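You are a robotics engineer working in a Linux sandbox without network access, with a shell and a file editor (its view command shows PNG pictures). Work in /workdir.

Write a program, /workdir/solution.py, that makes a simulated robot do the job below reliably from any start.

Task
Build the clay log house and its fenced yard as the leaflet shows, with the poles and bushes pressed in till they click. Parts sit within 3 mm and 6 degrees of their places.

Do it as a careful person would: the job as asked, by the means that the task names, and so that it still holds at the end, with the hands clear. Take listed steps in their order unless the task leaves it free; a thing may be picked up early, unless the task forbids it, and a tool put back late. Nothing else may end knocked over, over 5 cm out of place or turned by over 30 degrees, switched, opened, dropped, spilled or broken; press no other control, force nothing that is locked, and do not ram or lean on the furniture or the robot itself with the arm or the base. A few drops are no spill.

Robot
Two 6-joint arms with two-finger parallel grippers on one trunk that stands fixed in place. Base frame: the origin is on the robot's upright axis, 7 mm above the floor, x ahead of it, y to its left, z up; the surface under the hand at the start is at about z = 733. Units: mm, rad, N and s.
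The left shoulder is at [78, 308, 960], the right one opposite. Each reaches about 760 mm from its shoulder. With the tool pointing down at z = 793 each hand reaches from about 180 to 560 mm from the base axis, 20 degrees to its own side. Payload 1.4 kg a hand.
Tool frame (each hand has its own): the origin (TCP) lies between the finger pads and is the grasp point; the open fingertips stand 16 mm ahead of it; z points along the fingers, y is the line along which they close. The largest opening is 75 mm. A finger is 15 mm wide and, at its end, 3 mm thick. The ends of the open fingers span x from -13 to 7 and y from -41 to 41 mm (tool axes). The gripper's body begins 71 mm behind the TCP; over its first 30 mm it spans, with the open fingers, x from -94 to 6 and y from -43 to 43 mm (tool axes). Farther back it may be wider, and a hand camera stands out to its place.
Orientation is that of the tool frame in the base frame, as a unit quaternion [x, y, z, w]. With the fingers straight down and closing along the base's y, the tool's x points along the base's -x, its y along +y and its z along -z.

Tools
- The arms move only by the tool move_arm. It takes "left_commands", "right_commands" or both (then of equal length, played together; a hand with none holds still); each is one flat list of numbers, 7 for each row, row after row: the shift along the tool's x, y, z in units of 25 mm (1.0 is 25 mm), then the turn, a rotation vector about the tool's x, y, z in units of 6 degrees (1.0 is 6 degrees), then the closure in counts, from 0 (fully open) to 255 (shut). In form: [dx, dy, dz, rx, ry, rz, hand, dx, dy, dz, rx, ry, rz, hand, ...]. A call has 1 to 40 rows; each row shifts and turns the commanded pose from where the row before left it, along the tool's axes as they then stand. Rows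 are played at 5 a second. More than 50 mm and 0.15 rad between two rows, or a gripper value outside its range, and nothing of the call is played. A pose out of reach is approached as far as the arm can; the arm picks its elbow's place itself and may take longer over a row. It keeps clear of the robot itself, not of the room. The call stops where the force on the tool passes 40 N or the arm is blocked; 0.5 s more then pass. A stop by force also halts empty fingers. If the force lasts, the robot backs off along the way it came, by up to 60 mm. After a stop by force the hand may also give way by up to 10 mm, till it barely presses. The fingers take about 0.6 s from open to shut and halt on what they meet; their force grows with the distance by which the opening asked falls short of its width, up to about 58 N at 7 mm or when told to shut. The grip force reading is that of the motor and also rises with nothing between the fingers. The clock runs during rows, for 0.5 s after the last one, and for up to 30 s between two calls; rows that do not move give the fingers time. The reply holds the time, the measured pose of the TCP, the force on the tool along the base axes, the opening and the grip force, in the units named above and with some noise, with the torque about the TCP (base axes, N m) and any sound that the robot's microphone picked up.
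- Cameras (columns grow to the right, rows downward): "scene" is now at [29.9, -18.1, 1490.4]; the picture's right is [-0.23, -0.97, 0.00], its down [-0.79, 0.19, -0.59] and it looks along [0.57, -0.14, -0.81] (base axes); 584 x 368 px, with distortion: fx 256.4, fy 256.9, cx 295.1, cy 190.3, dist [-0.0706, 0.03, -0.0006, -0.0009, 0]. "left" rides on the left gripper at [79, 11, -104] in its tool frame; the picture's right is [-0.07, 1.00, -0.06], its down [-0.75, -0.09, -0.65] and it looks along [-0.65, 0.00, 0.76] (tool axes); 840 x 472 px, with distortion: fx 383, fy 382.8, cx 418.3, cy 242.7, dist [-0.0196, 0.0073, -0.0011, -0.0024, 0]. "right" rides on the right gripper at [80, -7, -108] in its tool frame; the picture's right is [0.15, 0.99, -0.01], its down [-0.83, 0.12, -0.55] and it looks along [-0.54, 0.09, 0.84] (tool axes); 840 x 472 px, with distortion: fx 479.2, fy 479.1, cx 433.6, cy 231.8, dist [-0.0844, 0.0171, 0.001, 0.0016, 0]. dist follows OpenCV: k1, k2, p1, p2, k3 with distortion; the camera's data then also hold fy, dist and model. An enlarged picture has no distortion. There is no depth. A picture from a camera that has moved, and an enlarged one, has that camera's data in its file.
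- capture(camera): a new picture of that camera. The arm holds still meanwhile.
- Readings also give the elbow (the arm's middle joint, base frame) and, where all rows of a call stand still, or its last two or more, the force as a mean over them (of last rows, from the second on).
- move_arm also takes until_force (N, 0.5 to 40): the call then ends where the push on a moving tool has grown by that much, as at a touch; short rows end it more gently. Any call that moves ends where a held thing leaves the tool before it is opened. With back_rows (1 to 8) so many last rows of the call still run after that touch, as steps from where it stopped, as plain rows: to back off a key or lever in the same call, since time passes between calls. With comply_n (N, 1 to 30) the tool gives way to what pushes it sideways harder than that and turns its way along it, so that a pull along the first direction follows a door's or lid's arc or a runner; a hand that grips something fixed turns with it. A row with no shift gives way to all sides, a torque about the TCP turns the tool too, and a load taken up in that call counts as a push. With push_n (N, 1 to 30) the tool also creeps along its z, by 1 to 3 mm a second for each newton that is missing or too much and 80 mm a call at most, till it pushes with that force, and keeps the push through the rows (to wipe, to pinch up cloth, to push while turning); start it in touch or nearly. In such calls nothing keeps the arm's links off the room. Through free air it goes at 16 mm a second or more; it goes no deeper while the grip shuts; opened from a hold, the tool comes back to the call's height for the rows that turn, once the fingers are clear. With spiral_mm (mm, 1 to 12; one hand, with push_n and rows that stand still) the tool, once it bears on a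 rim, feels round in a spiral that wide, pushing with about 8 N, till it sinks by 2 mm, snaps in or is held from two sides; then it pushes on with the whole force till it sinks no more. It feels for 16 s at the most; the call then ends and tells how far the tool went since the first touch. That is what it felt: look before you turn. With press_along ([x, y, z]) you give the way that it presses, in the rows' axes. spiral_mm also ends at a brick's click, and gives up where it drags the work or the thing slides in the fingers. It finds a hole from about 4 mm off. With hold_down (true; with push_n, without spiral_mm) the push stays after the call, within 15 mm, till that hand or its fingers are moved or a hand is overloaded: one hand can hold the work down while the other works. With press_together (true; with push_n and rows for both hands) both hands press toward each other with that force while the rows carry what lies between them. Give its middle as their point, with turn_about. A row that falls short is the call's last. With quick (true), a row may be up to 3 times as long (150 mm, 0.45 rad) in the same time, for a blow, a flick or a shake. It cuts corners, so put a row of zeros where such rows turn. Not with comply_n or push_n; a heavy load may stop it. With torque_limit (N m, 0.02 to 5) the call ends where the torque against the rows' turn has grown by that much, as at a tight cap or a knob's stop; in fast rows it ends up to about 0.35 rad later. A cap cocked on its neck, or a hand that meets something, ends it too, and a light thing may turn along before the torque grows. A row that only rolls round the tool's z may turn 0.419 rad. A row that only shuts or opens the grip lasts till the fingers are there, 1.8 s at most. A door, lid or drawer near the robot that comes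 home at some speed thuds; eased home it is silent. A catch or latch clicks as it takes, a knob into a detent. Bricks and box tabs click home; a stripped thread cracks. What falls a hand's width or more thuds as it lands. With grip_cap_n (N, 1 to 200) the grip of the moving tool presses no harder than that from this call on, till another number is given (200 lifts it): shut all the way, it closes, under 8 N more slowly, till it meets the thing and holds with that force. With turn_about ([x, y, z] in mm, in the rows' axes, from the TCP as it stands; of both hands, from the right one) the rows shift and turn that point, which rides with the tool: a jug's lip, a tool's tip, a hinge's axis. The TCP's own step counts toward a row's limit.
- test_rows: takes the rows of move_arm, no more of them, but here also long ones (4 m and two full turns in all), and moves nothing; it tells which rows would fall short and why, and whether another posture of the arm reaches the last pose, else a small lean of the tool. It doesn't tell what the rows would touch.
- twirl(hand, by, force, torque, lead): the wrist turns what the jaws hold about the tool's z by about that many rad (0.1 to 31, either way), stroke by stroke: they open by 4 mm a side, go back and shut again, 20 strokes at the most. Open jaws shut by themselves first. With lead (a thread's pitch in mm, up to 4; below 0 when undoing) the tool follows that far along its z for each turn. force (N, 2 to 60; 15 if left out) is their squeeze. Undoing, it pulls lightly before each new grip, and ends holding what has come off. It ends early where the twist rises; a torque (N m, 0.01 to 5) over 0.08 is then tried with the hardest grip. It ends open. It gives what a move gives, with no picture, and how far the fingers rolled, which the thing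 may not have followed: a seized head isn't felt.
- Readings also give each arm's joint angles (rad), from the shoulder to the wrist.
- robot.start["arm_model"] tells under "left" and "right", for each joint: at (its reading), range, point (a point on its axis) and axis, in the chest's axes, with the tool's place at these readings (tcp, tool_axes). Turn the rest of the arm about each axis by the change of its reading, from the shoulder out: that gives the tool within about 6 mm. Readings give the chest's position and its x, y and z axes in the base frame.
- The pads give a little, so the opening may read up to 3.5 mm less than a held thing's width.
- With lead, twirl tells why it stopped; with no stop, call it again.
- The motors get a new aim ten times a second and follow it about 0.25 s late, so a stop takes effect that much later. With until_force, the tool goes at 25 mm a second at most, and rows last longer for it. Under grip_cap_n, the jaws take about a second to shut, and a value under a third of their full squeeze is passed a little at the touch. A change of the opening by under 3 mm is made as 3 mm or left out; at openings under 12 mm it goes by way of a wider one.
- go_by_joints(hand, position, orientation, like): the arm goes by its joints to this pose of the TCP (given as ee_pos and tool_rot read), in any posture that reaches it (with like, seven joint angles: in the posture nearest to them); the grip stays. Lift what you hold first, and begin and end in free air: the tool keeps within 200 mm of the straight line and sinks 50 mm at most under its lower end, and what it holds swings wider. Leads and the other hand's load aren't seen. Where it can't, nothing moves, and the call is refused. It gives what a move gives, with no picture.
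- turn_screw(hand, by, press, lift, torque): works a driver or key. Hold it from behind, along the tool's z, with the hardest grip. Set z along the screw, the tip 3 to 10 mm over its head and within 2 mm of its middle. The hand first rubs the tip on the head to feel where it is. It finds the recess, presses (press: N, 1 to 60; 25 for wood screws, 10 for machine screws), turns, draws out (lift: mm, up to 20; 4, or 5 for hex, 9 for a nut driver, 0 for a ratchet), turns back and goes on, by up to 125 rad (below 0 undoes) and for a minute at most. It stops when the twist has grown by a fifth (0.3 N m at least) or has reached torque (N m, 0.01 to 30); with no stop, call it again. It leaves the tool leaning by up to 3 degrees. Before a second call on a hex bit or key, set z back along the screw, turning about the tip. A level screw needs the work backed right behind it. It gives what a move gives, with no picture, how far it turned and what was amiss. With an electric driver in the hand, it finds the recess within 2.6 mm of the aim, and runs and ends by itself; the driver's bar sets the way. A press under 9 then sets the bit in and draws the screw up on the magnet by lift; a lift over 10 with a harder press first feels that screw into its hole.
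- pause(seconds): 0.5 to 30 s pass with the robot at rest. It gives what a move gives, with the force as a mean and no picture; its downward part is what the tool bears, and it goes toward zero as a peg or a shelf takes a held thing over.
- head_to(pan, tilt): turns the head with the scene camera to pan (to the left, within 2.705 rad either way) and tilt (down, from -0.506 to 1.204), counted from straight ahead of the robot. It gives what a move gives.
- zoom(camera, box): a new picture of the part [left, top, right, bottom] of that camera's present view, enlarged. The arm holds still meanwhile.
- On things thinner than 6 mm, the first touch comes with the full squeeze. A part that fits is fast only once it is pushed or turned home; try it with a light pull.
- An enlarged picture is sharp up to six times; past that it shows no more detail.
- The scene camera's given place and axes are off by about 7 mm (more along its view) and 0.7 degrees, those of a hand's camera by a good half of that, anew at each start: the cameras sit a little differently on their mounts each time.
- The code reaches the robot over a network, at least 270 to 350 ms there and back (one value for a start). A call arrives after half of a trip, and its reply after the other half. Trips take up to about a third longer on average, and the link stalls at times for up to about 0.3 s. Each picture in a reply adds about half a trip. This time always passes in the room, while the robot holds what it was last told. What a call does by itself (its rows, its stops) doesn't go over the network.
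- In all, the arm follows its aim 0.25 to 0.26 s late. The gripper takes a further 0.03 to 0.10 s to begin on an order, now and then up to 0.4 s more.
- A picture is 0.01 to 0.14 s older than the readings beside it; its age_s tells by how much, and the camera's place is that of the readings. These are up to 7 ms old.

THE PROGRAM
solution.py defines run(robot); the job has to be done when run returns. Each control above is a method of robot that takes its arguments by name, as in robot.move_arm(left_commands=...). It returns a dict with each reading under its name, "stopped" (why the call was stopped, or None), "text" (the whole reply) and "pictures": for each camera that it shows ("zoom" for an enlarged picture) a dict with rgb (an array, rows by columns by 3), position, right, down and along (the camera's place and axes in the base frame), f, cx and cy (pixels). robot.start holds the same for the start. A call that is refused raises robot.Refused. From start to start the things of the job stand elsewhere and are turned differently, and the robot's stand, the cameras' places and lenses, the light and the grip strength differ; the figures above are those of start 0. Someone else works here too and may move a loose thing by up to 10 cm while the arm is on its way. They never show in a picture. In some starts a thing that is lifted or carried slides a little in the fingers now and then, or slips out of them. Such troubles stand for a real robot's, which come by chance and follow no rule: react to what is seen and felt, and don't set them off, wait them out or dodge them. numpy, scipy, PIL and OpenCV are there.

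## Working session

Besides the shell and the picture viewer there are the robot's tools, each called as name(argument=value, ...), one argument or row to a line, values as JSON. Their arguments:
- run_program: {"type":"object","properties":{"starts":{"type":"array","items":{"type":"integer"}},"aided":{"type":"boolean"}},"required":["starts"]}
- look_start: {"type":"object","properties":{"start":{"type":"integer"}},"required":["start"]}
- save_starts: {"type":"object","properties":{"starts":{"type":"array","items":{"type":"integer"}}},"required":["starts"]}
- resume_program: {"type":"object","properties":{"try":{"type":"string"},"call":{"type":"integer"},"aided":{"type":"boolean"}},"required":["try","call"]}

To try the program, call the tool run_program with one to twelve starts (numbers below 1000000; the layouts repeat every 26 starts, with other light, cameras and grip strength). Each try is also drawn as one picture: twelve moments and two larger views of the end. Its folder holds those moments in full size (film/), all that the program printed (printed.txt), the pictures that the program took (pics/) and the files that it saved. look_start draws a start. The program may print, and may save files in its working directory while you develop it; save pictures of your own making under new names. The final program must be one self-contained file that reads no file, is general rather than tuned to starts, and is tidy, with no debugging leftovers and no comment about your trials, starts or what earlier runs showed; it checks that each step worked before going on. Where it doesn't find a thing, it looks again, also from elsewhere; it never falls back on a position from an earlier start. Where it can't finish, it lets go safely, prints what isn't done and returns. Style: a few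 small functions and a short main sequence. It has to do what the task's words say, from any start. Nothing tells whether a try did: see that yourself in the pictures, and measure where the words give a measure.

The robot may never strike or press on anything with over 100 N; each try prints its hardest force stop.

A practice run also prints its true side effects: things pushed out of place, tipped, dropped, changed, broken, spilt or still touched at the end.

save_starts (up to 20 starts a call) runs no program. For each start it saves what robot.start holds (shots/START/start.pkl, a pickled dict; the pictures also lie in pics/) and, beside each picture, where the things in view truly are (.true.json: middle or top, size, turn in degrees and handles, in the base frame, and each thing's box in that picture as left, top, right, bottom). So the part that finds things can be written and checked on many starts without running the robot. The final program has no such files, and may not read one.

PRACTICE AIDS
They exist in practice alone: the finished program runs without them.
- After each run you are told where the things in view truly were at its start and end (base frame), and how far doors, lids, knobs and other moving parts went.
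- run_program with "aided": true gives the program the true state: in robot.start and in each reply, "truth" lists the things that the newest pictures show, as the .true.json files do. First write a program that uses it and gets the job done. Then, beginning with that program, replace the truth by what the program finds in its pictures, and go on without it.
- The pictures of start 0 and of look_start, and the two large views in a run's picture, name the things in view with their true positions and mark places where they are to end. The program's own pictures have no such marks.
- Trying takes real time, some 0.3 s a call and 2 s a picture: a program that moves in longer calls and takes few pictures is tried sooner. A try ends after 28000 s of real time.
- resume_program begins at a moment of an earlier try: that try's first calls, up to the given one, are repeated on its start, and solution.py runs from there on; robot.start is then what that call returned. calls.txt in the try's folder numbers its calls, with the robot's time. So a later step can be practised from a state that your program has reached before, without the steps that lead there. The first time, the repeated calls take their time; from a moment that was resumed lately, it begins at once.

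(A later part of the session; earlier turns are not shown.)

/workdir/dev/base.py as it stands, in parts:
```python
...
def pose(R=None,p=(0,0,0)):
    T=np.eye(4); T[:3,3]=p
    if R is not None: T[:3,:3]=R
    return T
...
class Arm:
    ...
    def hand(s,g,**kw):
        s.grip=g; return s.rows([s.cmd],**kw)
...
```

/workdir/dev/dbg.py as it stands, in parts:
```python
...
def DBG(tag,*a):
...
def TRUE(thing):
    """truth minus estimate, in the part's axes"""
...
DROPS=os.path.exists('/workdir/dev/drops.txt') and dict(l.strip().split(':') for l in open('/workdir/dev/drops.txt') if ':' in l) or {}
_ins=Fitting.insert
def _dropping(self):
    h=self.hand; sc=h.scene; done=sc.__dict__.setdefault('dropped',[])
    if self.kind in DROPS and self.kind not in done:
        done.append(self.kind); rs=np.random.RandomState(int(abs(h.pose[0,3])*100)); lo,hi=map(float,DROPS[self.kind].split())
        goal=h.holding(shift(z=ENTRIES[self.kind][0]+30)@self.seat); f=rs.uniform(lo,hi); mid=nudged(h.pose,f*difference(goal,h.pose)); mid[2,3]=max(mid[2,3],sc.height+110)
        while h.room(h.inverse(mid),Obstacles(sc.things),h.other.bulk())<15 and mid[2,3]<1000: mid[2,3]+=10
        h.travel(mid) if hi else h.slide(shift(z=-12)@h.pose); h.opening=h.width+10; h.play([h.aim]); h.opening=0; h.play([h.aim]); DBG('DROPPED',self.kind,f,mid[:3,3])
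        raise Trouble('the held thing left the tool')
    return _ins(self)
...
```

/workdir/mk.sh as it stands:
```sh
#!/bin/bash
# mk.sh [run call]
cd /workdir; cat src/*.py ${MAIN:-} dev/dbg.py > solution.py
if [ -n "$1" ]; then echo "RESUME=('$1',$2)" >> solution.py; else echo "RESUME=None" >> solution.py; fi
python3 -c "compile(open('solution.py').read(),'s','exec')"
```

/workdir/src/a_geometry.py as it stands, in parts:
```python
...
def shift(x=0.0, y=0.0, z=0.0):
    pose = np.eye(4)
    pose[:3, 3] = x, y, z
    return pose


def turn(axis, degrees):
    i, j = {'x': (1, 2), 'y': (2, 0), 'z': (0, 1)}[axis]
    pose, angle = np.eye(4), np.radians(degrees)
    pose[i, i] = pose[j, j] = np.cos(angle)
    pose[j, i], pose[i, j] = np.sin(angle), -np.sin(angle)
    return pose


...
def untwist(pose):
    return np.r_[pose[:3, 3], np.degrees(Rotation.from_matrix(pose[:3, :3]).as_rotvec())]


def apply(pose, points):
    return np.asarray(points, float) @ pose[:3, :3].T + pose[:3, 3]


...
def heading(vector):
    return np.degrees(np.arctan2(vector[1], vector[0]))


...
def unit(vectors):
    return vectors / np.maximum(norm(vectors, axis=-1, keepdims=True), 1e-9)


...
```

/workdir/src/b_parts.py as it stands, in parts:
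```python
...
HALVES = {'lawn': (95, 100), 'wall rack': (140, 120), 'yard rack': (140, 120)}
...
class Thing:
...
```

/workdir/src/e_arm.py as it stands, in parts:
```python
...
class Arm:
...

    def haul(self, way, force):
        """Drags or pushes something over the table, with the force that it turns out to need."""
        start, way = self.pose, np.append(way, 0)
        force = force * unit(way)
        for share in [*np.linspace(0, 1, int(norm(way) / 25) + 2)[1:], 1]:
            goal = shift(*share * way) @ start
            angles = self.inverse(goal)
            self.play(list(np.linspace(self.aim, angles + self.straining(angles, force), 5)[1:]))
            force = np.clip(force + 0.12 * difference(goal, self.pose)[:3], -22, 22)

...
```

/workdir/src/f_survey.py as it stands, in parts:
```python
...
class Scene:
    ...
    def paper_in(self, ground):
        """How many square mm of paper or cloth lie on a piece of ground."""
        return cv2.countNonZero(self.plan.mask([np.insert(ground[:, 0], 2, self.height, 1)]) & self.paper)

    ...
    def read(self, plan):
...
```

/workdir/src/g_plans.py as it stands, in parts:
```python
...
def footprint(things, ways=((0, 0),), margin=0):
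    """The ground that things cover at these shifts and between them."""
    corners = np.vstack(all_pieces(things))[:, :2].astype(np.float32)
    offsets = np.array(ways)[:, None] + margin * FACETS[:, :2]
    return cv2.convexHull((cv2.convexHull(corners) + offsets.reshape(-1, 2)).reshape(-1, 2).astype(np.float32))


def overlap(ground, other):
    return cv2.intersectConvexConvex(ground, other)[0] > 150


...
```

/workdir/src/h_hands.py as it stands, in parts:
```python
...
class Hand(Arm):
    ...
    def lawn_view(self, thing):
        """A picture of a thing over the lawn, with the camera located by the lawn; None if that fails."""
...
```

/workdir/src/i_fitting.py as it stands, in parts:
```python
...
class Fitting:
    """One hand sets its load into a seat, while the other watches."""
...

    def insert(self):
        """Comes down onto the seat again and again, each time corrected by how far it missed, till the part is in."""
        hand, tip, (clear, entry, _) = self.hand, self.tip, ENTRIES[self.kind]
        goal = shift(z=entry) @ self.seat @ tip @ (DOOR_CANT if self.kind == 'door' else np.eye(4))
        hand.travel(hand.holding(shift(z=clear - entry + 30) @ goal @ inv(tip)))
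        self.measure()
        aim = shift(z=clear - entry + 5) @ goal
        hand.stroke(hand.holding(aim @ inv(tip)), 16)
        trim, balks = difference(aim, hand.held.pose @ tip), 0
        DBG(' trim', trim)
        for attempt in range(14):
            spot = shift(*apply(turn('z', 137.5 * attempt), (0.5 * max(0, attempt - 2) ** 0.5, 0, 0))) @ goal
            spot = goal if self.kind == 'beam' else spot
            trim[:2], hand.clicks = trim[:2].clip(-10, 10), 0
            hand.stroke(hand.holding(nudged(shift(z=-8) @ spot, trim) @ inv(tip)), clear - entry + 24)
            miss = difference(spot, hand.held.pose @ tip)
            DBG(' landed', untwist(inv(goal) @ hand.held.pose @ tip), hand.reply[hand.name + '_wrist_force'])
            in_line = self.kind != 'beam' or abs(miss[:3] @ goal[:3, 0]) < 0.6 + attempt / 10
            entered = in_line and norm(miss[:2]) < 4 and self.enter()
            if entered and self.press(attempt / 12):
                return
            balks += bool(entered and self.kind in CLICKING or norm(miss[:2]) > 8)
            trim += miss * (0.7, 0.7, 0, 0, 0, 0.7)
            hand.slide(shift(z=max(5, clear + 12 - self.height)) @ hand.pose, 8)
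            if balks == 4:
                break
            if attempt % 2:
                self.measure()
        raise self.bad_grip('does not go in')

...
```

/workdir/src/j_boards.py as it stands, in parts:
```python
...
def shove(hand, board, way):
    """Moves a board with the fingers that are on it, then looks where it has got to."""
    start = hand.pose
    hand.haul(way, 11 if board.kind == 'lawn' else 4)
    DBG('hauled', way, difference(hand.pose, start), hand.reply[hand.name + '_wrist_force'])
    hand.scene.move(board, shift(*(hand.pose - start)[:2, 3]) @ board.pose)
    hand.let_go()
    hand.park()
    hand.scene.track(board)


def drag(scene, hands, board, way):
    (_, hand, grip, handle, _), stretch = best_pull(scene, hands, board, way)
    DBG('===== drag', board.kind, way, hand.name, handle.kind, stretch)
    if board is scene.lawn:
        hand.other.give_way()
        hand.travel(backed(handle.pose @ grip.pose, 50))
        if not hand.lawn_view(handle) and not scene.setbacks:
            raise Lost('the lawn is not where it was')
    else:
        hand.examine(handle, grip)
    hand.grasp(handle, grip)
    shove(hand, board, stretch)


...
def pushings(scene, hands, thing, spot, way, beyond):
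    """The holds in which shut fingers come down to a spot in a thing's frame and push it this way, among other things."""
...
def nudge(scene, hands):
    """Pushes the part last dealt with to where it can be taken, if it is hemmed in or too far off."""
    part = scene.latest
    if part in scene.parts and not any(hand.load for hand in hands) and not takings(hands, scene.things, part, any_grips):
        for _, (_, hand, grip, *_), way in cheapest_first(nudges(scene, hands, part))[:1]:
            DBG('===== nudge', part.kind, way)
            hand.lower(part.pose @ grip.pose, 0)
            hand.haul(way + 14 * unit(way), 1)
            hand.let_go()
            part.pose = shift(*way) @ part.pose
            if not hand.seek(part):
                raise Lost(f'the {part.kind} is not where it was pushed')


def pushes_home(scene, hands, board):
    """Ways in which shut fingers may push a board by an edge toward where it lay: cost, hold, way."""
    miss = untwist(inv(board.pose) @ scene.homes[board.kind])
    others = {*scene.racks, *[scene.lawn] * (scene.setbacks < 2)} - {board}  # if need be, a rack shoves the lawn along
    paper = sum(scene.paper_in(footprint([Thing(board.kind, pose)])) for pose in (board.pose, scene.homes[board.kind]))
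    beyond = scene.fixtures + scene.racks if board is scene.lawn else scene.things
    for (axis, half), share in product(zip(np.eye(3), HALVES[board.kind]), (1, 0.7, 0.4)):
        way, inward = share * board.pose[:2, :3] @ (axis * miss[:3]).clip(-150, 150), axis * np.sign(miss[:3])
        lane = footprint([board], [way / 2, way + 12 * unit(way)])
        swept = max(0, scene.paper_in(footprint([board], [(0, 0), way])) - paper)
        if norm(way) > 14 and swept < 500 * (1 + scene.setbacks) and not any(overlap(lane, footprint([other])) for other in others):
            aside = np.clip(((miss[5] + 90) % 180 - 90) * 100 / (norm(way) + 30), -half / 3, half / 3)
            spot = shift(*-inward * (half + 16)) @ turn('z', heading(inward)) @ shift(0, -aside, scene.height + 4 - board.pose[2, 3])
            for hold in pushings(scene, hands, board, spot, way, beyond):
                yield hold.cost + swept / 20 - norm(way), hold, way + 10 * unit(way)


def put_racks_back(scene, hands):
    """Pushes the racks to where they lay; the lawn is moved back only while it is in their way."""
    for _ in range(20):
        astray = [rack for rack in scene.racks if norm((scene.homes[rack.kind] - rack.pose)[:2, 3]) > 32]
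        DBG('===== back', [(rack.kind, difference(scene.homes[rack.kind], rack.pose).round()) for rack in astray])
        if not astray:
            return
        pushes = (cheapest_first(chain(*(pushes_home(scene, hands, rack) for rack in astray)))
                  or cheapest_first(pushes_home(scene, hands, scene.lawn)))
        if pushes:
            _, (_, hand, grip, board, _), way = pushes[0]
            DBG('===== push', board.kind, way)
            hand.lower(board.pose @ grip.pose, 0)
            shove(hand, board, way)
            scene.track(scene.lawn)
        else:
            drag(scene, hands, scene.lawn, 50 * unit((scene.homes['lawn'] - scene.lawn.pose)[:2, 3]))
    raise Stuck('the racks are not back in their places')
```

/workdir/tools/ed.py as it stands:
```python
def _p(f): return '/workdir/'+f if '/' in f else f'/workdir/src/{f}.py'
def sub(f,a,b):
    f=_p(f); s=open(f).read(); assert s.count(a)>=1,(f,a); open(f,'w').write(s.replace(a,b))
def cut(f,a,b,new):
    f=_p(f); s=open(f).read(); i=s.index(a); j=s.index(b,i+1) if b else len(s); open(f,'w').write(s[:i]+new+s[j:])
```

View /workdir/v/a.png

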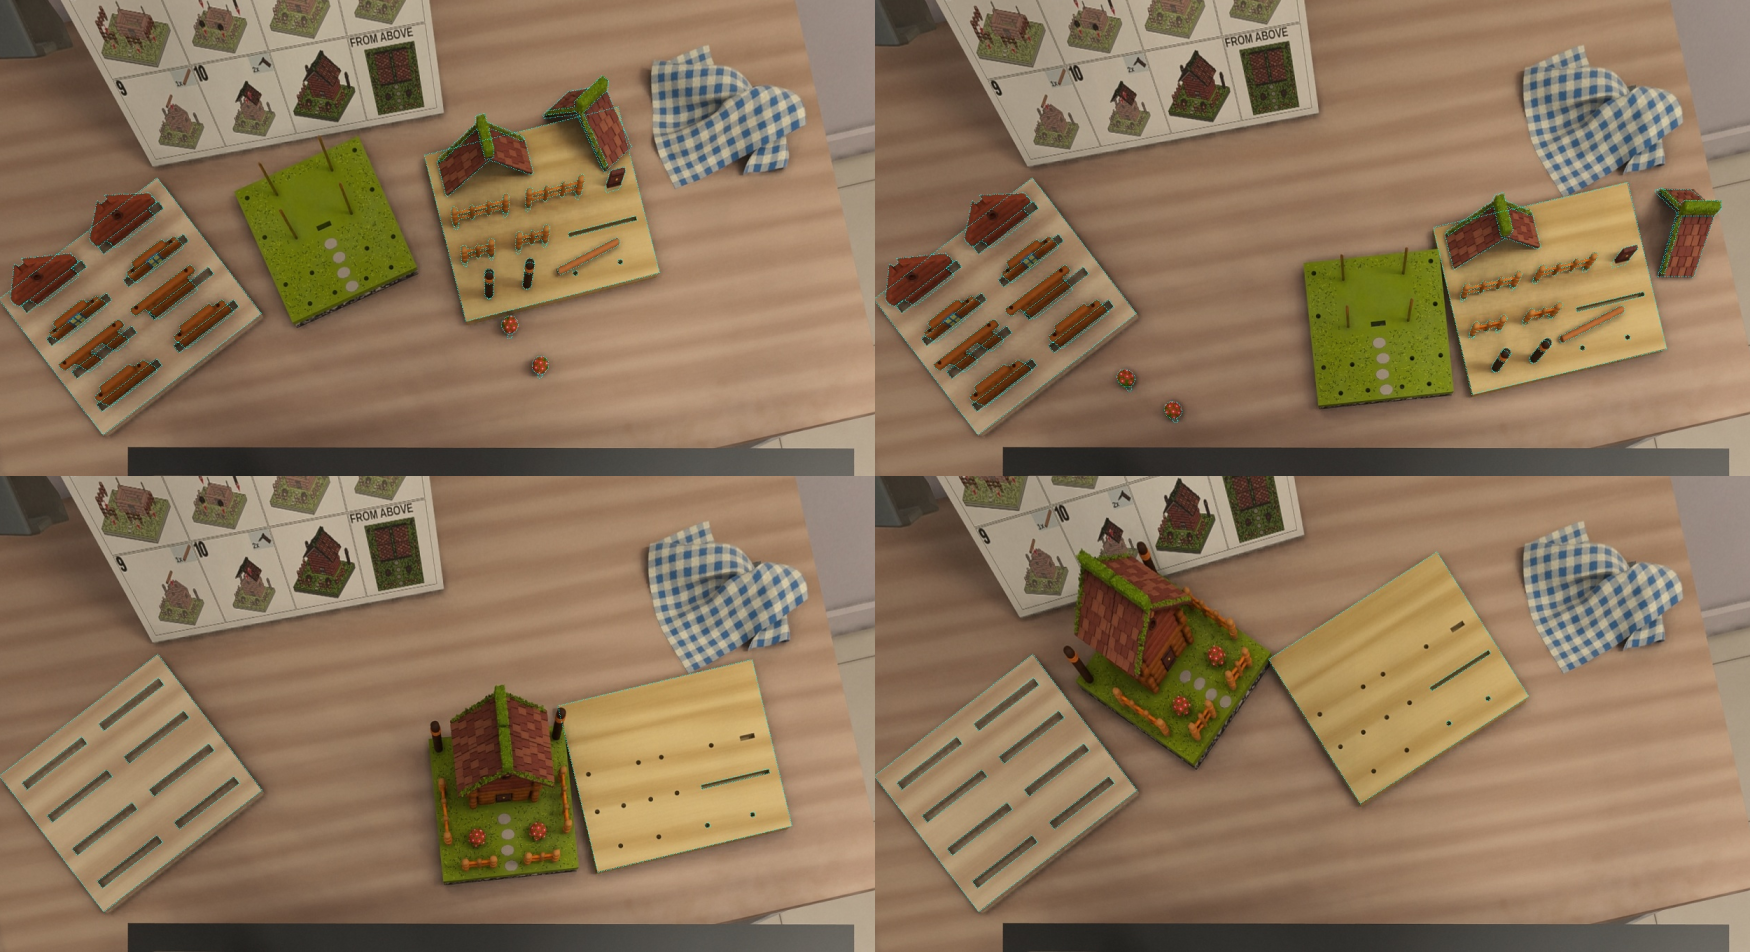

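```bash
cd /workdir && python3 - <<'E'
exec(open('tools/ed.py').read())
sub('g_plans','''def overlap(ground, other):
    return cv2.intersectConvexConvex(ground, other)[0] > 150
''','''def overlap(ground, other, before=None):
    """Whether two pieces of ground overlap, or do so more than the first did before."""
    return cv2.intersectConvexConvex(ground, other)[0] > 150 + (before is not None and cv2.intersectConvexConvex(before, other)[0])
''')
cut('j_boards','def pushes_home','def put_racks_back','''def lane_is_free(scene, board, way):
    """Whether a board can go this way without meeting another, paper or cloth; each setback makes it less choosy."""
    margin = 10 * (board is not scene.lawn and not scene.setbacks)
    ground, lane = (footprint([board], [(0, 0), end], margin) for end in ((0, 0), way + 12 * unit(way)))
    others = {*scene.racks, *[scene.lawn] * (scene.setbacks < 2)} - {board}
    paper = sum(scene.paper_in(footprint([Thing(board.kind, pose)])) for pose in (board.pose, scene.homes[board.kind]))
    return (scene.paper_in(footprint([board], [(0, 0), way])) < paper + 300 + 500 * scene.setbacks
            and not any(overlap(lane, footprint([other]), ground) for other in others))


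def pushes_home(scene, hands, board):
    """Ways in which shut fingers may push a board by an edge toward where it lay: cost, hold, way."""
    miss = untwist(inv(board.pose) @ scene.homes[board.kind])
    beyond = scene.fixtures + scene.racks if board is scene.lawn else scene.things
    for (axis, half), share in product(zip(np.eye(3), HALVES[board.kind]), (1, 0.7, 0.4)):
        way, inward = share * board.pose[:2, :3] @ (axis * miss[:3]).clip(-150, 150), axis * np.sign(miss[:3])
        if norm(way) > 14 and lane_is_free(scene, board, way):
            aside = np.clip(((miss[5] + 90) % 180 - 90) * 100 / (norm(way) + 30), -half / 3, half / 3)
            spot = shift(*-inward * (half + 16)) @ turn('z', heading(inward)) @ shift(0, -aside, scene.height + 4 - board.pose[2, 3])
            for hold in pushings(scene, hands, board, spot, way, beyond):
                yield hold.cost - norm(way), hold, way + 10 * unit(way)


''')
sub('j_boards','''    hand.haul(way, 11 if board.kind == 'lawn' else 4)
''','''    hand.haul(way, *(11, 22) if board.kind == 'lawn' else (4, min(9 + 3 * hand.scene.setbacks, 18)))
''')
sub('j_boards','hand.haul(way + 14 * unit(way), 1)','hand.haul(way + 14 * unit(way), 1, 6)')
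sub('j_boards','if not hand.lawn_view(handle) and not scene.setbacks:','if not (hand.lawn_view(handle) or scene.setbacks or scene.built):')
sub('e_arm','''    def haul(self, way, force):
        """Drags or pushes something over the table, with the force that it turns out to need."""''','''    def haul(self, way, force, most):
        """Drags or pushes something over the table, with the force that it turns out to need, up to the most."""''')
sub('e_arm','[:3], -22, 22)','[:3], -most, most)')
sub('i_fitting','''            spot = shift(*apply(turn('z', 137.5 * attempt), (0.5 * max(0, attempt - 2) ** 0.5, 0, 0))) @ goal
            spot = goal if self.kind == 'beam' else spot
''','''            spot = shift(*self.offset(attempt)) @ goal
''')
sub('i_fitting','''    def insert(self):''','''    def offset(self, attempt):
        """How far beside the seat to try: with a roof half away from the other one, with pegs and holes in a spiral."""
        if self.kind == 'roof half':
            return self.seat[:3, 0] * min(0.5 + 0.7 * attempt, 3)
        return apply(turn('z', 137.5 * attempt), (0.5 * max(0, attempt - 2) ** 0.5, 0, 0)) * (self.kind != 'beam')

    def insert(self):''')
E
export OMP_NUM_THREADS=1 OPENBLAS_NUM_THREADS=1; (python3 dev/t66.py 24 64 84 104 124 63 83 103 123 33 53 27 26 > /tmp/c.txt 2>&1 & python3 dev/t66.py 71 91 111 131 60 80 62 82 31 51 28 29 > /tmp/d.txt 2>&1; wait); cat /tmp/c.txt /tmp/d.txt | sed -E 's/lay:[a-z]+\[[-0-9,]+\] //g' | cut -c1-600
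```

```text
24 yaw 168 wall/gab[-140,-70] wall/gab[0,-30] lawn/dow[-132,-84] lawn/dow[-56,-36] wall/gab[0,-20] lawn/dow[-16,-22] push:wall[40,-23] lawn/sho[41,28] push:lawn[49,-13] push:lawn[43,-17] lawn/sho[14,47] push:wall[30,59] TROUBLE the lawn cannot be dragged push:wall[21,-12] push:wall[23,41] TROUBLE the lawn cannot be dragged push:wall[41,60] 20 26s
64 yaw 151 wall/gab[-190,-60] lawn/dow[-170,-86] lawn/pol[44,22] push:lawn[27,-21] lawn/pol[39,30] lawn/pol[37,33] push:wall[-2,46] push:wall[159,8] push:wall[47,3] 20 16s
84 yaw -172 wall/gab[-130,-90] lawn/dow[-176,-114] lawn/dow[-24,-11] lawn/sho[43,25] lawn/sho[42,25] push:lawn[87,24] push:wall[3,43] push:wall[53,-8] lawn/pol[13,48] push:wall[18,50] push:wall[56,-14] 20 21s
104 yaw 162 wall/gab[-160,-100] lawn/dow[-152,-113] lawn/dow[-30,-17] push:wall[50,-17] lawn/lon[41,28] lawn/pol[41,28] push:wall[24,62] push:lawn[66,-16] lawn/sho[1,49] push:wall[19,66] push:wall[73,-25] 20 17s
124 yaw 148 wall/gab[-180,-60] lawn/dow[-161,-94] lawn/pol[43,25] push:lawn[17,-18] lawn/pol[35,34] lawn/pol[34,36] push:wall[0,33] push:wall[159,9] 20 17s
63 yaw -87 yard/lon[-180,-110] lawn/dow[-156,-142] yard/doo[0,-20] lawn/dow[-3,-22] lawn/pol[34,36] lawn/pol[32,38] push:lawn[92,2] lawn/pol[2,49] push:yard[-5,74] lawn/pol[2,49] push:yard[155,37] lawn/pol[-9,49] push:yard[48,22] 20 19s
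83 yaw -65 yard/lon[-180,-110] lawn/dow[-63,-40] lawn/dow[-61,-36] lawn/dow[-65,-24] lawn/sho[43,24] push:lawn[143,70] push:yard[-14,74] push:yard[7,-25] push:lawn[30,22] lawn/sho[-45,19] push:yard[154,41] push:yard[60,21] 20 17s
103 yaw -80 yard/lon[-180,-110] lawn/dow[-166,-125] lawn/pol[39,30] push:lawn[107,40] push:lawn[63,22] push:yard[-5,34] push:yard[159,14] push:yard[45,14] 20 17s
123 yaw -82 yard/lon[-180,-110] lawn/dow[-158,-151] lawn/dow[-26,3] push:lawn[-11,30] push:lawn[-10,23] push:yard[-3,47] push:yard[158,21] push:yard[68,9] push:yard[-4,46] 20 15s
33 yaw -161 lawn/dow[-198,130] wall/doo[-130,80] push:wall[105,-84] 20 13s
53 yaw -160 wall/win[-130,70] lawn/dow[-139,62] lawn/dow[-88,51] lawn/dow[-18,10] push:wall[133,-70] 20 19s
27 yaw -86 wall/low[-110,10] lawn/dow[-182,55] wall/low[-30,30] lawn/dow[-18,34] yard/sho[-20,0] push:wall[118,15] push:wall[33,-71] 20 25s
26 yaw 94 lawn/dow[-177,-77] wall/low[-70,-10] push:wall[74,4] 20 22s
71 yaw -74 yard/sho[-130,-100] yard/sho[10,-70] lawn/dow[-64,-122] lawn/dow[-69,-101] lawn/pol[25,42] push:lawn[-26,108] push:yard[-21,102] push:yard[-16,52] push:yard[148,59] 20 20s
91 yaw -76 yard/sho[-70,-110] yard/sho[-40,-120] lawn/dow[-72,-124] lawn/dow[-61,-105] lawn/pol[25,42] push:lawn[105,44] push:lawn[47,29] lawn/sho[-19,45] push:yard[-15,113] lawn/sho[-17,46] push:yard[-1,69] push:yard[108,4] 20 27s
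111 yaw -35 yard/lon[-130,-120] yard/doo[30,-90] lawn/dow[-36,-70] lawn/dow[-32,-61] lawn/dow[-55,-127] lawn/dow[-28,-13] push:lawn[56,149] push:yard[-44,88] push:yard[-11,40] push:lawn[26,48] push:yard[-11,62] push:yard[9,-28] push:yard[11,-22] push:yard[142,72] 20 21s
the bush cannot be laid aside
131 yaw -34 yard/sho[-80,-90] yard/lon[-20,-100] lawn/dow[-32,-51] lawn/dow[-32,-48] lawn/dow[-55,-92] lawn/dow[-31,-56] push:lawn[72,142] push:yard[-22,60] push:yard[-14,40] push:yard[137,64] 20 28s
60 yaw -80 yard/lon[-50,70] lawn/dow[-111,101] lawn/dow[-29,9] push:yard[73,-15] push:lawn[51,-138] push:yard[-5,-61] 20 23s
80 yaw -85 yard/lon[-30,90] lawn/dow[-164,90] lawn/dow[-15,17] push:yard[46,-7] push:lawn[-3,-68] push:yard[-5,-64] 20 21s
62 yaw -13 yard/sho[10,-50] lawn/dow[-195,-30] wall/low[-130,0] push:wall[136,17] push:yard[-38,11] push:lawn[4,49] push:yard[14,34] 20 16s
82 yaw 10 yard/sho[0,-30] lawn/dow[-192,-25] wall/low[-120,0] push:wall[136,6] 20 18s
31 yaw -64 yard/lon[-80,-120] yard/sho[20,-100] lawn/dow[-131,-219] yard/pol[0,-30] lawn/dow[-14,-56] lawn/pol[23,44] lawn/pol[23,44] push:lawn[0,159] push:yard[21,158] push:yard[9,39] push:yard[24,-5] push:lawn[2,24] lawn/pol[49,2] push:yard[13,39] 20 27s
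the roof half cannot be laid aside
51 yaw -40 yard/lon[-130,-110] yard/sho[0,-90] lawn/dow[-51,-98] lawn/dow[-53,-91] lawn/dow[-52,-80] push:yard[49,0] push:lawn[41,56] push:lawn[97,126] push:yard[-6,114] push:lawn[32,39] push:yard[-7,57] push:yard[79,12] 20 21s
28 yaw -102 lawn/dow[-185,-14] lawn/dow[-59,4] wall/low[-170,0] push:wall[139,-48] push:wall[12,52] 20 12s
29 yaw -72 yard/sho[0,-20] yard/pol[0,-20] lawn/dow[-137,4] wall/pla[-100,0] push:wall[92,-27] push:yard[16,39] 20 26s
```

```bash
cd /workdir && cat dev/drops.on; grep -H "TROUBLE.*stopped.*left the tool" runs/0[34]*/dbg.txt | sed -E "s/; the commanded pose is now the measured one//; s/\|.*//; s/: the held thing left the tool//" | cut -c1-200; cat runs/048_start60/calls.txt | awk '{print $1,$4}' | grep -n pause
```

```text
lower side wall:0 0
door:0 0
plain end wall:0 0
short fence:0 0
long fence:0 0
bush:0 0
pole:0 0
window wall:0 0
gable:0 0
beam:0 0
roof half:0 0
runs/035_start9/dbg.txt:[478 692s] TROUBLE Trouble('stopped (right hand)') heed < jump < travel < insert < _dropping < place_part 
runs/037_start16/dbg.txt:[401 612s] TROUBLE Trouble('stopped (left hand)') heed < jump < travel < insert < _dropping < place_part 
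runs/038_start26/dbg.txt:[418 598s] TROUBLE Trouble('stopped (left hand)') heed < jump < travel < insert < _dropping < place_part 
runs/038_start30/dbg.txt:[775 1146s] TROUBLE Trouble('stopped in row 6 (right hand)') heed < play < slide < lift < take < fetch < place_part 
runs/039_start28/dbg.txt:[175 256s] TROUBLE Trouble('stopped in row 3 (right hand)') heed < play < haul < shove < drag < bring_near 
runs/042_start42/dbg.txt:[322 487s] TROUBLE Trouble('stopped in row 7 (right hand)') heed < play < slide < lift < take < fetch < place_part 
runs/042_start42/dbg.txt:[355 557s] TROUBLE Trouble('stopped in row 6 (right hand)') heed < play < slide < lift < take < fetch < place_part 
runs/043_start54/dbg.txt:[153 228s] TROUBLE Trouble('stopped in row 4 (right hand)') heed < play < haul < shove < drag < bring_near 
runs/047_start57/dbg.txt:[842 1370s] TROUBLE Trouble('stopped (right hand)') heed < jump < travel < lay_down < place_part 
runs/049_start78/dbg.txt:[212 343s] TROUBLE Trouble('stopped in row 6 (left hand)') heed < play < slide < lift < take < fetch < place_part 
344:344 pause
```

```bash
cd /workdir && python3 - <<'E'
exec(open('tools/ed.py').read())
sub('dev/dbg.py',"""lo,hi=map(float,DROPS[self.kind].split())
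""","""lo,hi=0,rs.choice([0,.6])
        if rs.rand()<.5: return _ins(self)
""")
open('dev/dbg.py','a').write('''
_rel=Fitting.release
def _release(self):
    _rel(self); DBG('SEAT',self.kind,TRUE(Thing(self.kind,self.seat)))
Fitting.release=_release
''')
E
cp dev/drops.on dev/drops.txt; echo "doorway wall:0 0" >> dev/drops.txt; ./mk.sh; rm -f runs/03*/o*.pkl runs/02*/o*.pkl
```

```text
(no output)
```

run_program(
  starts=[79,81,82,85,89,91,92,97],
  aided=true,
)

```text
start 79: the program ran to its end; ended at 2086 s after 1257 calls; force stops 0; side effects: none; picture: runs/050_start79/film.png
truly, at the start (base frame, mm): log house lawn middle [525.0, 14.0, 777.0], turned -92.0 degrees; lower side wall middle [490.0, 248.0, 761.0], turned -84.0 degrees; lower side wall middle [477.0, 384.0, 761.0], turned -84.0 degrees; doorway wall middle [420.0, 369.0, 761.0], turned 95.0 degrees; plain end wall middle [433.0, 243.0, 761.0], turned 96.0 degrees; window wall middle [375.0, 237.0, 756.0], turned -84.0 degrees; window wall middle [362.0, 372.0, 756.0], turned 96.0 degrees; log gable middle [535.0, 390.0, 774.0], turned 96.0 degrees; log gable middle [548.0, 254.0, 774.0], turned 96.0 degrees; plank door middle [540.0, -409.0, 760.0], turned 95.0 degrees; ridge beam middle [459.0, -409.0, 756.0], turned -118.0 degrees; roof half middle [575.0, -225.0, 782.0], turned 86.0 degrees; roof half middle [635.0, -370.0, 776.0], turned 157.0 degrees; long fence middle [522.0, -217.0, 763.0], turned 95.0 degrees; long fence middle [532.0, -321.0, 763.0], turned 95.0 degrees; short fence middle [467.0, -205.0, 763.0], turned 95.0 degrees
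truly, at the end (base frame, mm): log house lawn middle [365.0, -14.0, 777.0], turned -82.0 degrees; lower side wall middle [408.0, -51.0, 774.0], turned -172.0 degrees; lower side wall middle [397.0, 33.0, 774.0], turned 7.0 degrees; doorway wall middle [370.0, -14.0, 774.0], turned 98.0 degrees; plain end wall middle [436.0, -5.0, 774.0], turned 97.0 degrees; window wall middle [408.0, -51.0, 805.0], turned -172.0 degrees; window wall middle [397.0, 33.0, 805.0], turned 8.0 degrees; log gable middle [370.0, -14.0, 823.0], turned 98.0 degrees; log gable middle [436.0, -4.0, 823.0], turned 98.0 degrees; plank door middle [370.0, -13.0, 765.0], turned -83.0 degrees; ridge beam middle [403.0, -9.0, 853.0], turned -172.0 degrees; roof half middle [428.0, -6.0, 844.0], turned 98.0 degrees; roof half middle [377.0, -13.0, 844.0], turned -81.0 degrees; long fence middle [364.0, -97.0, 768.0], turned 8.0 degrees; long fence middle [343.0, 66.0, 768.0], turned 8.0 degrees; short fence middle [286.0, -69.0, 768.0], turned 97.0 degrees
the held thing left the tool; looking again
the right arm finds no clear way; looking again
the held thing left the tool; looking again
the held thing left the tool; looking again
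the held thing left the tool; looking again
the held thing left the tool; looking again
the held thing left the tool; looking again
the held thing left the tool; looking again
real s 3098 cpu 574

start 81: the program ran to its end; ended at 2822 s after 1607 calls; force stops 0; side effects: none; picture: runs/050_start81/film.png
truly, at the start (base frame, mm): log house lawn middle [538.0, 120.0, 788.0], turned -87.0 degrees; lower side wall middle [362.0, 433.0, 772.0], turned 119.0 degrees; lower side wall middle [463.0, 489.0, 772.0], turned 119.0 degrees; doorway wall middle [478.0, 342.0, 772.0], turned -61.0 degrees; plain end wall middle [412.0, 461.0, 772.0], turned -61.0 degrees; window wall middle [428.0, 314.0, 768.0], turned 119.0 degrees; window wall middle [529.0, 370.0, 768.0], turned 119.0 degrees; log gable middle [514.0, 518.0, 786.0], turned 119.0 degrees; log gable middle [574.0, 410.0, 786.0], turned -61.0 degrees; plank door middle [582.0, -269.0, 771.0], turned 88.0 degrees; ridge beam middle [519.0, -262.0, 767.0], turned -146.0 degrees; roof half middle [645.0, -107.0, 794.0], turned 96.0 degrees; roof half middle [687.0, -270.0, 787.0], turned 8.0 degrees; long fence middle [588.0, -77.0, 774.0], turned 88.0 degrees; long fence middle [585.0, -181.0, 774.0], turned 88.0 degrees; short fence middle [535.0, -58.0, 774.0], turned 88.0 degrees
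truly, at the end (base frame, mm): log house lawn middle [544.0, 85.0, 788.0], turned -93.0 degrees; lower side wall middle [579.0, 41.0, 785.0], turned 177.0 degrees; lower side wall middle [583.0, 125.0, 785.0], turned 177.0 degrees; doorway wall middle [548.0, 84.0, 785.0], turned -93.0 degrees; plain end wall middle [614.0, 81.0, 785.0], turned -93.0 degrees; window wall middle [583.0, 125.0, 816.0], turned 177.0 degrees; window wall middle [579.0, 40.0, 816.0], turned 177.0 degrees; log gable middle [614.0, 81.0, 835.0], turned -93.0 degrees; log gable middle [548.0, 84.0, 835.0], turned 87.0 degrees; plank door middle [548.0, 84.0, 776.0], turned -93.0 degrees; ridge beam middle [581.0, 82.0, 864.0], turned 177.0 degrees; roof half middle [607.0, 81.0, 855.0], turned 87.0 degrees; roof half middle [555.0, 84.0, 855.0], turned -93.0 degrees; long fence middle [527.0, 4.0, 779.0], turned -3.0 degrees; long fence middle [536.0, 167.0, 779.0], turned -3.0 degrees; short fence middle [456.0, 46.0, 779.0], turned 87.0 degrees
stopped in row 8 (left hand): the held thing left the tool; the commanded pose is now the measured one; looking again
the held thing left the tool; looking again
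the held thing left the tool; looking again
the doorway wall is not where it was; looking again
the held thing left the tool; looking again
the held thing left the tool; looking again
stopped in row 7 (right hand): the held thing left the tool; the commanded pose is now the measured one; looking again
the held thing left the tool; looking again
the held thing left the tool; looking again
the held thing left the tool; looking again
stopped (left hand): the held thing left the tool; the commanded pose is now the measured one; looking again
the held thing left the tool; looking again
real s 4282 cpu 872

start 82: the program ran to its end; ended at 2467 s after 1419 calls; force stops 0; side effects: none; picture: runs/050_start82/film.png
truly, at the start (base frame, mm): log house lawn middle [540.0, 164.0, 784.0], turned 174.0 degrees; lower side wall middle [624.0, -200.0, 768.0], turned -92.0 degrees; lower side wall middle [511.0, -61.0, 768.0], turned -92.0 degrees; doorway wall middle [377.0, 403.0, 763.0], turned 88.0 degrees; plain end wall middle [569.0, -62.0, 768.0], turned -92.0 degrees; window wall middle [508.0, -197.0, 763.0], turned -92.0 degrees; window wall middle [627.0, -64.0, 763.0], turned -92.0 degrees; log gable middle [450.0, -195.0, 782.0], turned -92.0 degrees; log gable middle [453.0, -59.0, 782.0], turned -92.0 degrees; plank door middle [502.0, 554.0, 767.0], turned -95.0 degrees; ridge beam middle [297.0, -61.0, 750.0], turned -8.0 degrees; roof half middle [421.0, 384.0, 790.0], turned -97.0 degrees; roof half middle [433.0, 521.0, 790.0], turned -95.0 degrees; long fence middle [486.0, 362.0, 770.0], turned -95.0 degrees; long fence middle [495.0, 467.0, 770.0], turned -95.0 degrees; short fence middle [538.0, 341.0, 770.0], turned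 -95.0 degrees
truly, at the end (base frame, mm): log house lawn middle [526.0, 145.0, 784.0], turned 163.0 degrees; lower side wall middle [555.0, 97.0, 781.0], turned -107.0 degrees; lower side wall middle [475.0, 121.0, 781.0], turned -107.0 degrees; doorway wall middle [524.0, 140.0, 781.0], turned -17.0 degrees; plain end wall middle [505.0, 78.0, 781.0], turned -17.0 degrees; window wall middle [555.0, 97.0, 812.0], turned 73.0 degrees; window wall middle [475.0, 121.0, 812.0], turned -107.0 degrees; log gable middle [505.0, 78.0, 830.0], turned 163.0 degrees; log gable middle [524.0, 140.0, 830.0], turned 163.0 degrees; plank door middle [524.0, 141.0, 772.0], turned 163.0 degrees; ridge beam middle [515.0, 109.0, 860.0], turned -107.0 degrees; roof half middle [522.0, 134.0, 851.0], turned 163.0 degrees; roof half middle [507.0, 84.0, 851.0], turned -17.0 degrees; long fence middle [608.0, 133.0, 775.0], turned -107.0 degrees; long fence middle [451.0, 180.0, 775.0], turned -107.0 degrees; short fence middle [510.0, 240.0, 775.0], turned -16.0 degrees
the held thing left the tool; looking again
the held thing left the tool; looking again
the fingers miss the plain end wall; looking again
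stopped (left hand): the held thing left the tool; the commanded pose is now the measured one; looking again
stopped in row 6 (left hand): the held thing left the tool; the commanded pose is now the measured one; looking again
the held thing left the tool; looking again
the held thing left the tool; looking again
the held thing left the tool; looking again
the held thing left the tool; looking again
real s 3819 cpu 767

start 85: the program ran to its end; ended at 1788 s after 1159 calls; force stops 0; side effects: none; picture: runs/050_start85/film.png
truly, at the start (base frame, mm): log house lawn middle [510.0, -95.0, 772.0], turned -99.0 degrees; lower side wall middle [458.0, 260.0, 756.0], turned 96.0 degrees; lower side wall middle [472.0, 125.0, 756.0], turned 96.0 degrees; doorway wall middle [516.0, 267.0, 756.0], turned 96.0 degrees; plain end wall middle [530.0, 131.0, 756.0], turned 96.0 degrees; window wall middle [573.0, 273.0, 752.0], turned 96.0 degrees; window wall middle [588.0, 137.0, 752.0], turned 96.0 degrees; log gable middle [631.0, 279.0, 770.0], turned 96.0 degrees; log gable middle [645.0, 143.0, 770.0], turned 96.0 degrees; plank door middle [412.0, -506.0, 755.0], turned 80.0 degrees; ridge beam middle [290.0, -439.0, 751.0], turned -80.0 degrees; roof half middle [497.0, -363.0, 778.0], turned 93.0 degrees; roof half middle [508.0, -530.0, 771.0], turned 152.0 degrees; long fence middle [445.0, -316.0, 758.0], turned 80.0 degrees; long fence middle [427.0, -419.0, 758.0], turned 80.0 degrees; short fence middle [394.0, -290.0, 758.0], turned 80.0 degrees
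truly, at the end (base frame, mm): log house lawn middle [355.0, -72.0, 772.0], turned -95.0 degrees; lower side wall middle [396.0, -33.0, 769.0], turned 175.0 degrees; lower side wall middle [389.0, -117.0, 769.0], turned 175.0 degrees; doorway wall middle [359.0, -73.0, 769.0], turned -95.0 degrees; plain end wall middle [425.0, -78.0, 769.0], turned 85.0 degrees; window wall middle [389.0, -117.0, 801.0], turned 175.0 degrees; window wall middle [397.0, -33.0, 801.0], turned 175.0 degrees; log gable middle [426.0, -78.0, 819.0], turned -95.0 degrees; log gable middle [360.0, -72.0, 819.0], turned 85.0 degrees; plank door middle [359.0, -73.0, 760.0], turned -95.0 degrees; ridge beam middle [393.0, -75.0, 848.0], turned 174.0 degrees; roof half middle [419.0, -78.0, 839.0], turned 84.0 degrees; roof half middle [367.0, -73.0, 839.0], turned -95.0 degrees; long fence middle [351.0, 11.0, 763.0], turned 175.0 degrees; long fence middle [335.0, -152.0, 763.0], turned -5.0 degrees; short fence middle [273.0, -21.0, 763.0], turned -95.0 degrees
the right arm finds no clear way; looking again
the held thing left the tool; looking again
the held thing left the tool; looking again
the lawn has moved; looking again
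real s 2625 cpu 361

start 89: the program ran to its end; ended at 2030 s after 1270 calls; force stops 0; side effects: none; picture: runs/050_start89/film.png
truly, at the start (base frame, mm): log house lawn middle [492.0, 231.0, 775.0], turned -66.0 degrees; lower side wall middle [276.0, 508.0, 759.0], turned 127.0 degrees; lower side wall middle [359.0, 400.0, 759.0], turned 127.0 degrees; doorway wall middle [322.0, 543.0, 759.0], turned 127.0 degrees; plain end wall middle [396.0, 446.0, 759.0], turned 127.0 degrees; window wall middle [368.0, 578.0, 755.0], turned 128.0 degrees; window wall middle [451.0, 470.0, 755.0], turned 127.0 degrees; log gable middle [414.0, 614.0, 773.0], turned 127.0 degrees; log gable middle [497.0, 506.0, 773.0], turned 127.0 degrees; plank door middle [559.0, -172.0, 758.0], turned 104.0 degrees; ridge beam middle [454.0, -135.0, 754.0], turned 117.0 degrees; roof half middle [580.0, 8.0, 781.0], turned 105.0 degrees; roof half middle [638.0, -134.0, 774.0], turned -137.0 degrees; long fence middle [511.0, 15.0, 761.0], turned 104.0 degrees; long fence middle [537.0, -87.0, 761.0], turned 104.0 degrees; short fence middle [455.0, 18.0, 761.0], turned 104.0 degrees
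truly, at the end (base frame, mm): log house lawn middle [506.0, 197.0, 775.0], turned -66.0 degrees; lower side wall middle [523.0, 251.0, 772.0], turned -156.0 degrees; lower side wall middle [558.0, 174.0, 772.0], turned -156.0 degrees; doorway wall middle [510.0, 199.0, 772.0], turned 114.0 degrees; plain end wall middle [570.0, 226.0, 772.0], turned 114.0 degrees; window wall middle [558.0, 174.0, 803.0], turned -156.0 degrees; window wall middle [523.0, 251.0, 803.0], turned -156.0 degrees; log gable middle [571.0, 226.0, 822.0], turned 114.0 degrees; log gable middle [511.0, 199.0, 822.0], turned 114.0 degrees; plank door middle [510.0, 199.0, 763.0], turned 114.0 degrees; ridge beam middle [540.0, 212.0, 851.0], turned 24.0 degrees; roof half middle [563.0, 222.0, 842.0], turned 114.0 degrees; roof half middle [517.0, 202.0, 842.0], turned -66.0 degrees; long fence middle [462.0, 267.0, 766.0], turned -156.0 degrees; long fence middle [529.0, 117.0, 766.0], turned 24.0 degrees; short fence middle [410.0, 201.0, 766.0], turned -66.0 degrees
the roof half cannot be laid aside
the held thing left the tool; looking again
the held thing left the tool; looking again
the held thing left the tool; looking again
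the held thing left the tool; looking again
real s 3205 cpu 441

start 91: the program ran to its end; ended at 1526 s after 698 calls; force stops 0; side effects: none; picture: runs/050_start91/film.png
truly, at the start (base frame, mm): log house lawn middle [543.0, -115.0, 781.0], turned -130.0 degrees; lower side wall middle [651.0, 220.0, 765.0], turned 60.0 degrees; lower side wall middle [581.0, 103.0, 765.0], turned 59.0 degrees; doorway wall middle [531.0, 133.0, 765.0], turned -121.0 degrees; plain end wall middle [602.0, 250.0, 765.0], turned -121.0 degrees; window wall middle [552.0, 280.0, 761.0], turned -121.0 degrees; window wall middle [482.0, 163.0, 761.0], turned 59.0 degrees; log gable middle [701.0, 190.0, 779.0], turned 59.0 degrees; log gable middle [631.0, 73.0, 779.0], turned 59.0 degrees; plank door middle [422.0, -511.0, 764.0], turned 77.0 degrees; ridge beam middle [332.0, -319.0, 760.0], turned 78.0 degrees; roof half middle [546.0, -348.0, 787.0], turned 74.0 degrees; roof half middle [527.0, -485.0, 780.0], turned 176.0 degrees; long fence middle [467.0, -323.0, 767.0], turned 77.0 degrees; long fence middle [443.0, -425.0, 767.0], turned 77.0 degrees; short fence middle [419.0, -294.0, 767.0], turned 77.0 degrees
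truly, at the end (base frame, mm): log house lawn middle [342.0, -7.0, 781.0], turned -133.0 degrees; lower side wall middle [342.0, -64.0, 778.0], turned 137.0 degrees; lower side wall middle [399.0, -2.0, 778.0], turned -42.0 degrees; doorway wall middle [539.0, 135.0, 760.0], turned -120.0 degrees; plain end wall middle [425.0, 328.0, 765.0], turned -125.0 degrees; window wall middle [377.0, 360.0, 761.0], turned -125.0 degrees; window wall middle [300.0, 249.0, 761.0], turned 55.0 degrees; log gable middle [521.0, 262.0, 779.0], turned 56.0 degrees; log gable middle [444.0, 151.0, 779.0], turned 55.0 degrees; plank door middle [346.0, -11.0, 769.0], turned -133.0 degrees; ridge beam middle [305.0, -316.0, 760.0], turned 79.0 degrees; roof half middle [561.0, -195.0, 774.0], turned 150.0 degrees; roof half middle [279.0, -593.0, 774.0], turned -180.0 degrees; long fence middle [439.0, -318.0, 767.0], turned 77.0 degrees; long fence middle [416.0, -420.0, 767.0], turned 77.0 degrees; short fence middle [390.0, -289.0, 767.0], turned 77.0 degrees
the held thing left the tool; looking again
the lower side wall is not where it was; looking again
the left arm finds no clear way; looking again
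the left arm finds no clear way; looking again
the lower side wall is not where it was; looking again
the left arm finds no clear way; looking again
the left arm finds no clear way; looking again
the right arm finds no clear way; looking again
the right arm finds no clear way; looking again
the left arm finds no clear way; looking again
the left arm finds no clear way; looking again
the left arm finds no clear way; looking again
the left arm finds no clear way; looking again
the left arm finds no clear way; looking again
Not built: doorway wall, plain end wall, short fence, short fence, long fence, long fence, bush, bush, pole, pole, window wall, window wall, gable, gable, beam, roof half, roof half
real s 3125 cpu 1130

start 92: the program ran to its end; ended at 2540 s after 1477 calls; force stops 0; side effects: none; picture: runs/050_start92/film.png
truly, at the start (base frame, mm): log house lawn middle [566.0, -15.0, 788.0], turned -108.0 degrees; lower side wall middle [499.0, -255.0, 772.0], turned 86.0 degrees; lower side wall middle [490.0, -391.0, 772.0], turned 86.0 degrees; doorway wall middle [557.0, -259.0, 772.0], turned 86.0 degrees; plain end wall middle [548.0, -395.0, 772.0], turned 86.0 degrees; window wall middle [615.0, -263.0, 768.0], turned 86.0 degrees; window wall middle [606.0, -399.0, 768.0], turned 86.0 degrees; log gable middle [673.0, -267.0, 786.0], turned 86.0 degrees; log gable middle [663.0, -403.0, 786.0], turned 86.0 degrees; plank door middle [512.0, 175.0, 771.0], turned 91.0 degrees; ridge beam middle [420.0, -270.0, 754.0], turned -42.0 degrees; roof half middle [575.0, 362.0, 794.0], turned -77.0 degrees; roof half middle [567.0, 220.0, 794.0], turned -90.0 degrees; long fence middle [508.0, 368.0, 775.0], turned 91.0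 degrees; long fence middle [510.0, 263.0, 775.0], turned 91.0 degrees; short fence middle [454.0, 384.0, 775.0], turned 91.0 degrees
truly, at the end (base frame, mm): log house lawn middle [360.0, 13.0, 788.0], turned -110.0 degrees; lower side wall middle [381.0, -40.0, 785.0], turned -20.0 degrees; lower side wall middle [410.0, 40.0, 785.0], turned 161.0 degrees; doorway wall middle [365.0, 12.0, 785.0], turned -110.0 degrees; plain end wall middle [427.0, -10.0, 785.0], turned -110.0 degrees; window wall middle [411.0, 40.0, 817.0], turned -19.0 degrees; window wall middle [381.0, -40.0, 817.0], turned 160.0 degrees; log gable middle [427.0, -10.0, 835.0], turned 70.0 degrees; log gable middle [365.0, 11.0, 835.0], turned -110.0 degrees; plank door middle [365.0, 11.0, 776.0], turned 71.0 degrees; ridge beam middle [394.0, 1.0, 865.0], turned -19.0 degrees; roof half middle [420.0, -8.0, 856.0], turned 71.0 degrees; roof half middle [372.0, 9.0, 856.0], turned -109.0 degrees; long fence middle [376.0, 94.0, 780.0], turned 160.0 degrees; long fence middle [321.0, -60.0, 780.0], turned 160.0 degrees; short fence middle [265.0, 1.0, 780.0], turned -109.0 degrees
the held thing left the tool; looking again
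the held thing left the tool; looking again
stopped (left hand): the held thing left the tool; the commanded pose is now the measured one; looking again
stopped (left hand): the arm was blocked (forearm on something outside); the commanded pose is now the measured one; looking again
the held thing left the tool; looking again
the held thing left the tool; looking again
the held thing left the tool; looking again
the held thing left the tool; looking again
the held thing left the tool; looking again
the held thing left the tool; looking again
the left arm finds no clear way; looking again
the left arm finds no clear way; looking again
the held thing left the tool; looking again
the held thing left the tool; looking again
real s 3842 cpu 885

start 97: the program ran to its end; ended at 2284 s after 1296 calls; force stops 0; side effects: none; picture: runs/050_start97/film.png
truly, at the start (base frame, mm): log house lawn middle [507.0, 17.0, 770.0], turned -81.0 degrees; lower side wall middle [351.0, 406.0, 754.0], turned 103.0 degrees; lower side wall middle [464.0, 433.0, 754.0], turned 103.0 degrees; doorway wall middle [439.0, 287.0, 754.0], turned 103.0 degrees; plain end wall middle [407.0, 419.0, 754.0], turned 103.0 degrees; window wall middle [382.0, 274.0, 750.0], turned 103.0 degrees; window wall middle [495.0, 300.0, 750.0], turned 103.0 degrees; log gable middle [520.0, 446.0, 768.0], turned 103.0 degrees; log gable middle [551.0, 314.0, 768.0], turned 103.0 degrees; plank door middle [631.0, -345.0, 753.0], turned 100.0 degrees; ridge beam middle [472.0, -336.0, 736.0], turned 103.0 degrees; roof half middle [658.0, -153.0, 776.0], turned 95.0 degrees; roof half middle [688.0, -305.0, 776.0], turned 88.0 degrees; long fence middle [598.0, -155.0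, 757.0], turned 100.0 degrees; long fence middle [616.0, -258.0, 757.0], turned 100.0 degrees; short fence middle [542.0, -147.0, 757.0], turned 100.0 degrees
truly, at the end (base frame, mm): log house lawn middle [361.0, -12.0, 770.0], turned -66.0 degrees; lower side wall middle [412.0, -34.0, 767.0], turned 25.0 degrees; lower side wall middle [377.0, 42.0, 767.0], turned 24.0 degrees; doorway wall middle [365.0, -10.0, 767.0], turned 115.0 degrees; plain end wall middle [425.0, 17.0, 767.0], turned -66.0 degrees; window wall middle [378.0, 42.0, 799.0], turned -156.0 degrees; window wall middle [412.0, -35.0, 799.0], turned 24.0 degrees; log gable middle [365.0, -10.0, 817.0], turned -66.0 degrees; log gable middle [426.0, 17.0, 817.0], turned 114.0 degrees; plank door middle [365.0, -10.0, 758.0], turned -66.0 degrees; ridge beam middle [395.0, 4.0, 846.0], turned 24.0 degrees; roof half middle [418.0, 14.0, 838.0], turned 114.0 degrees; roof half middle [371.0, -7.0, 838.0], turned -66.0 degrees; long fence middle [383.0, -92.0, 762.0], turned 25.0 degrees; long fence middle [316.0, 58.0, 762.0], turned 24.0 degrees; short fence middle [264.0, -8.0, 762.0], turned 114.0 degrees
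the lawn has moved; looking again
the held thing left the tool; looking again
the held thing left the tool; looking again
the held thing left the tool; looking again
the held thing left the tool; looking again
the held thing left the tool; looking again
the fingers miss the window wall; looking again
the fingers miss the window wall; looking again
the held thing left the tool; looking again
real s 3445 cpu 717
```

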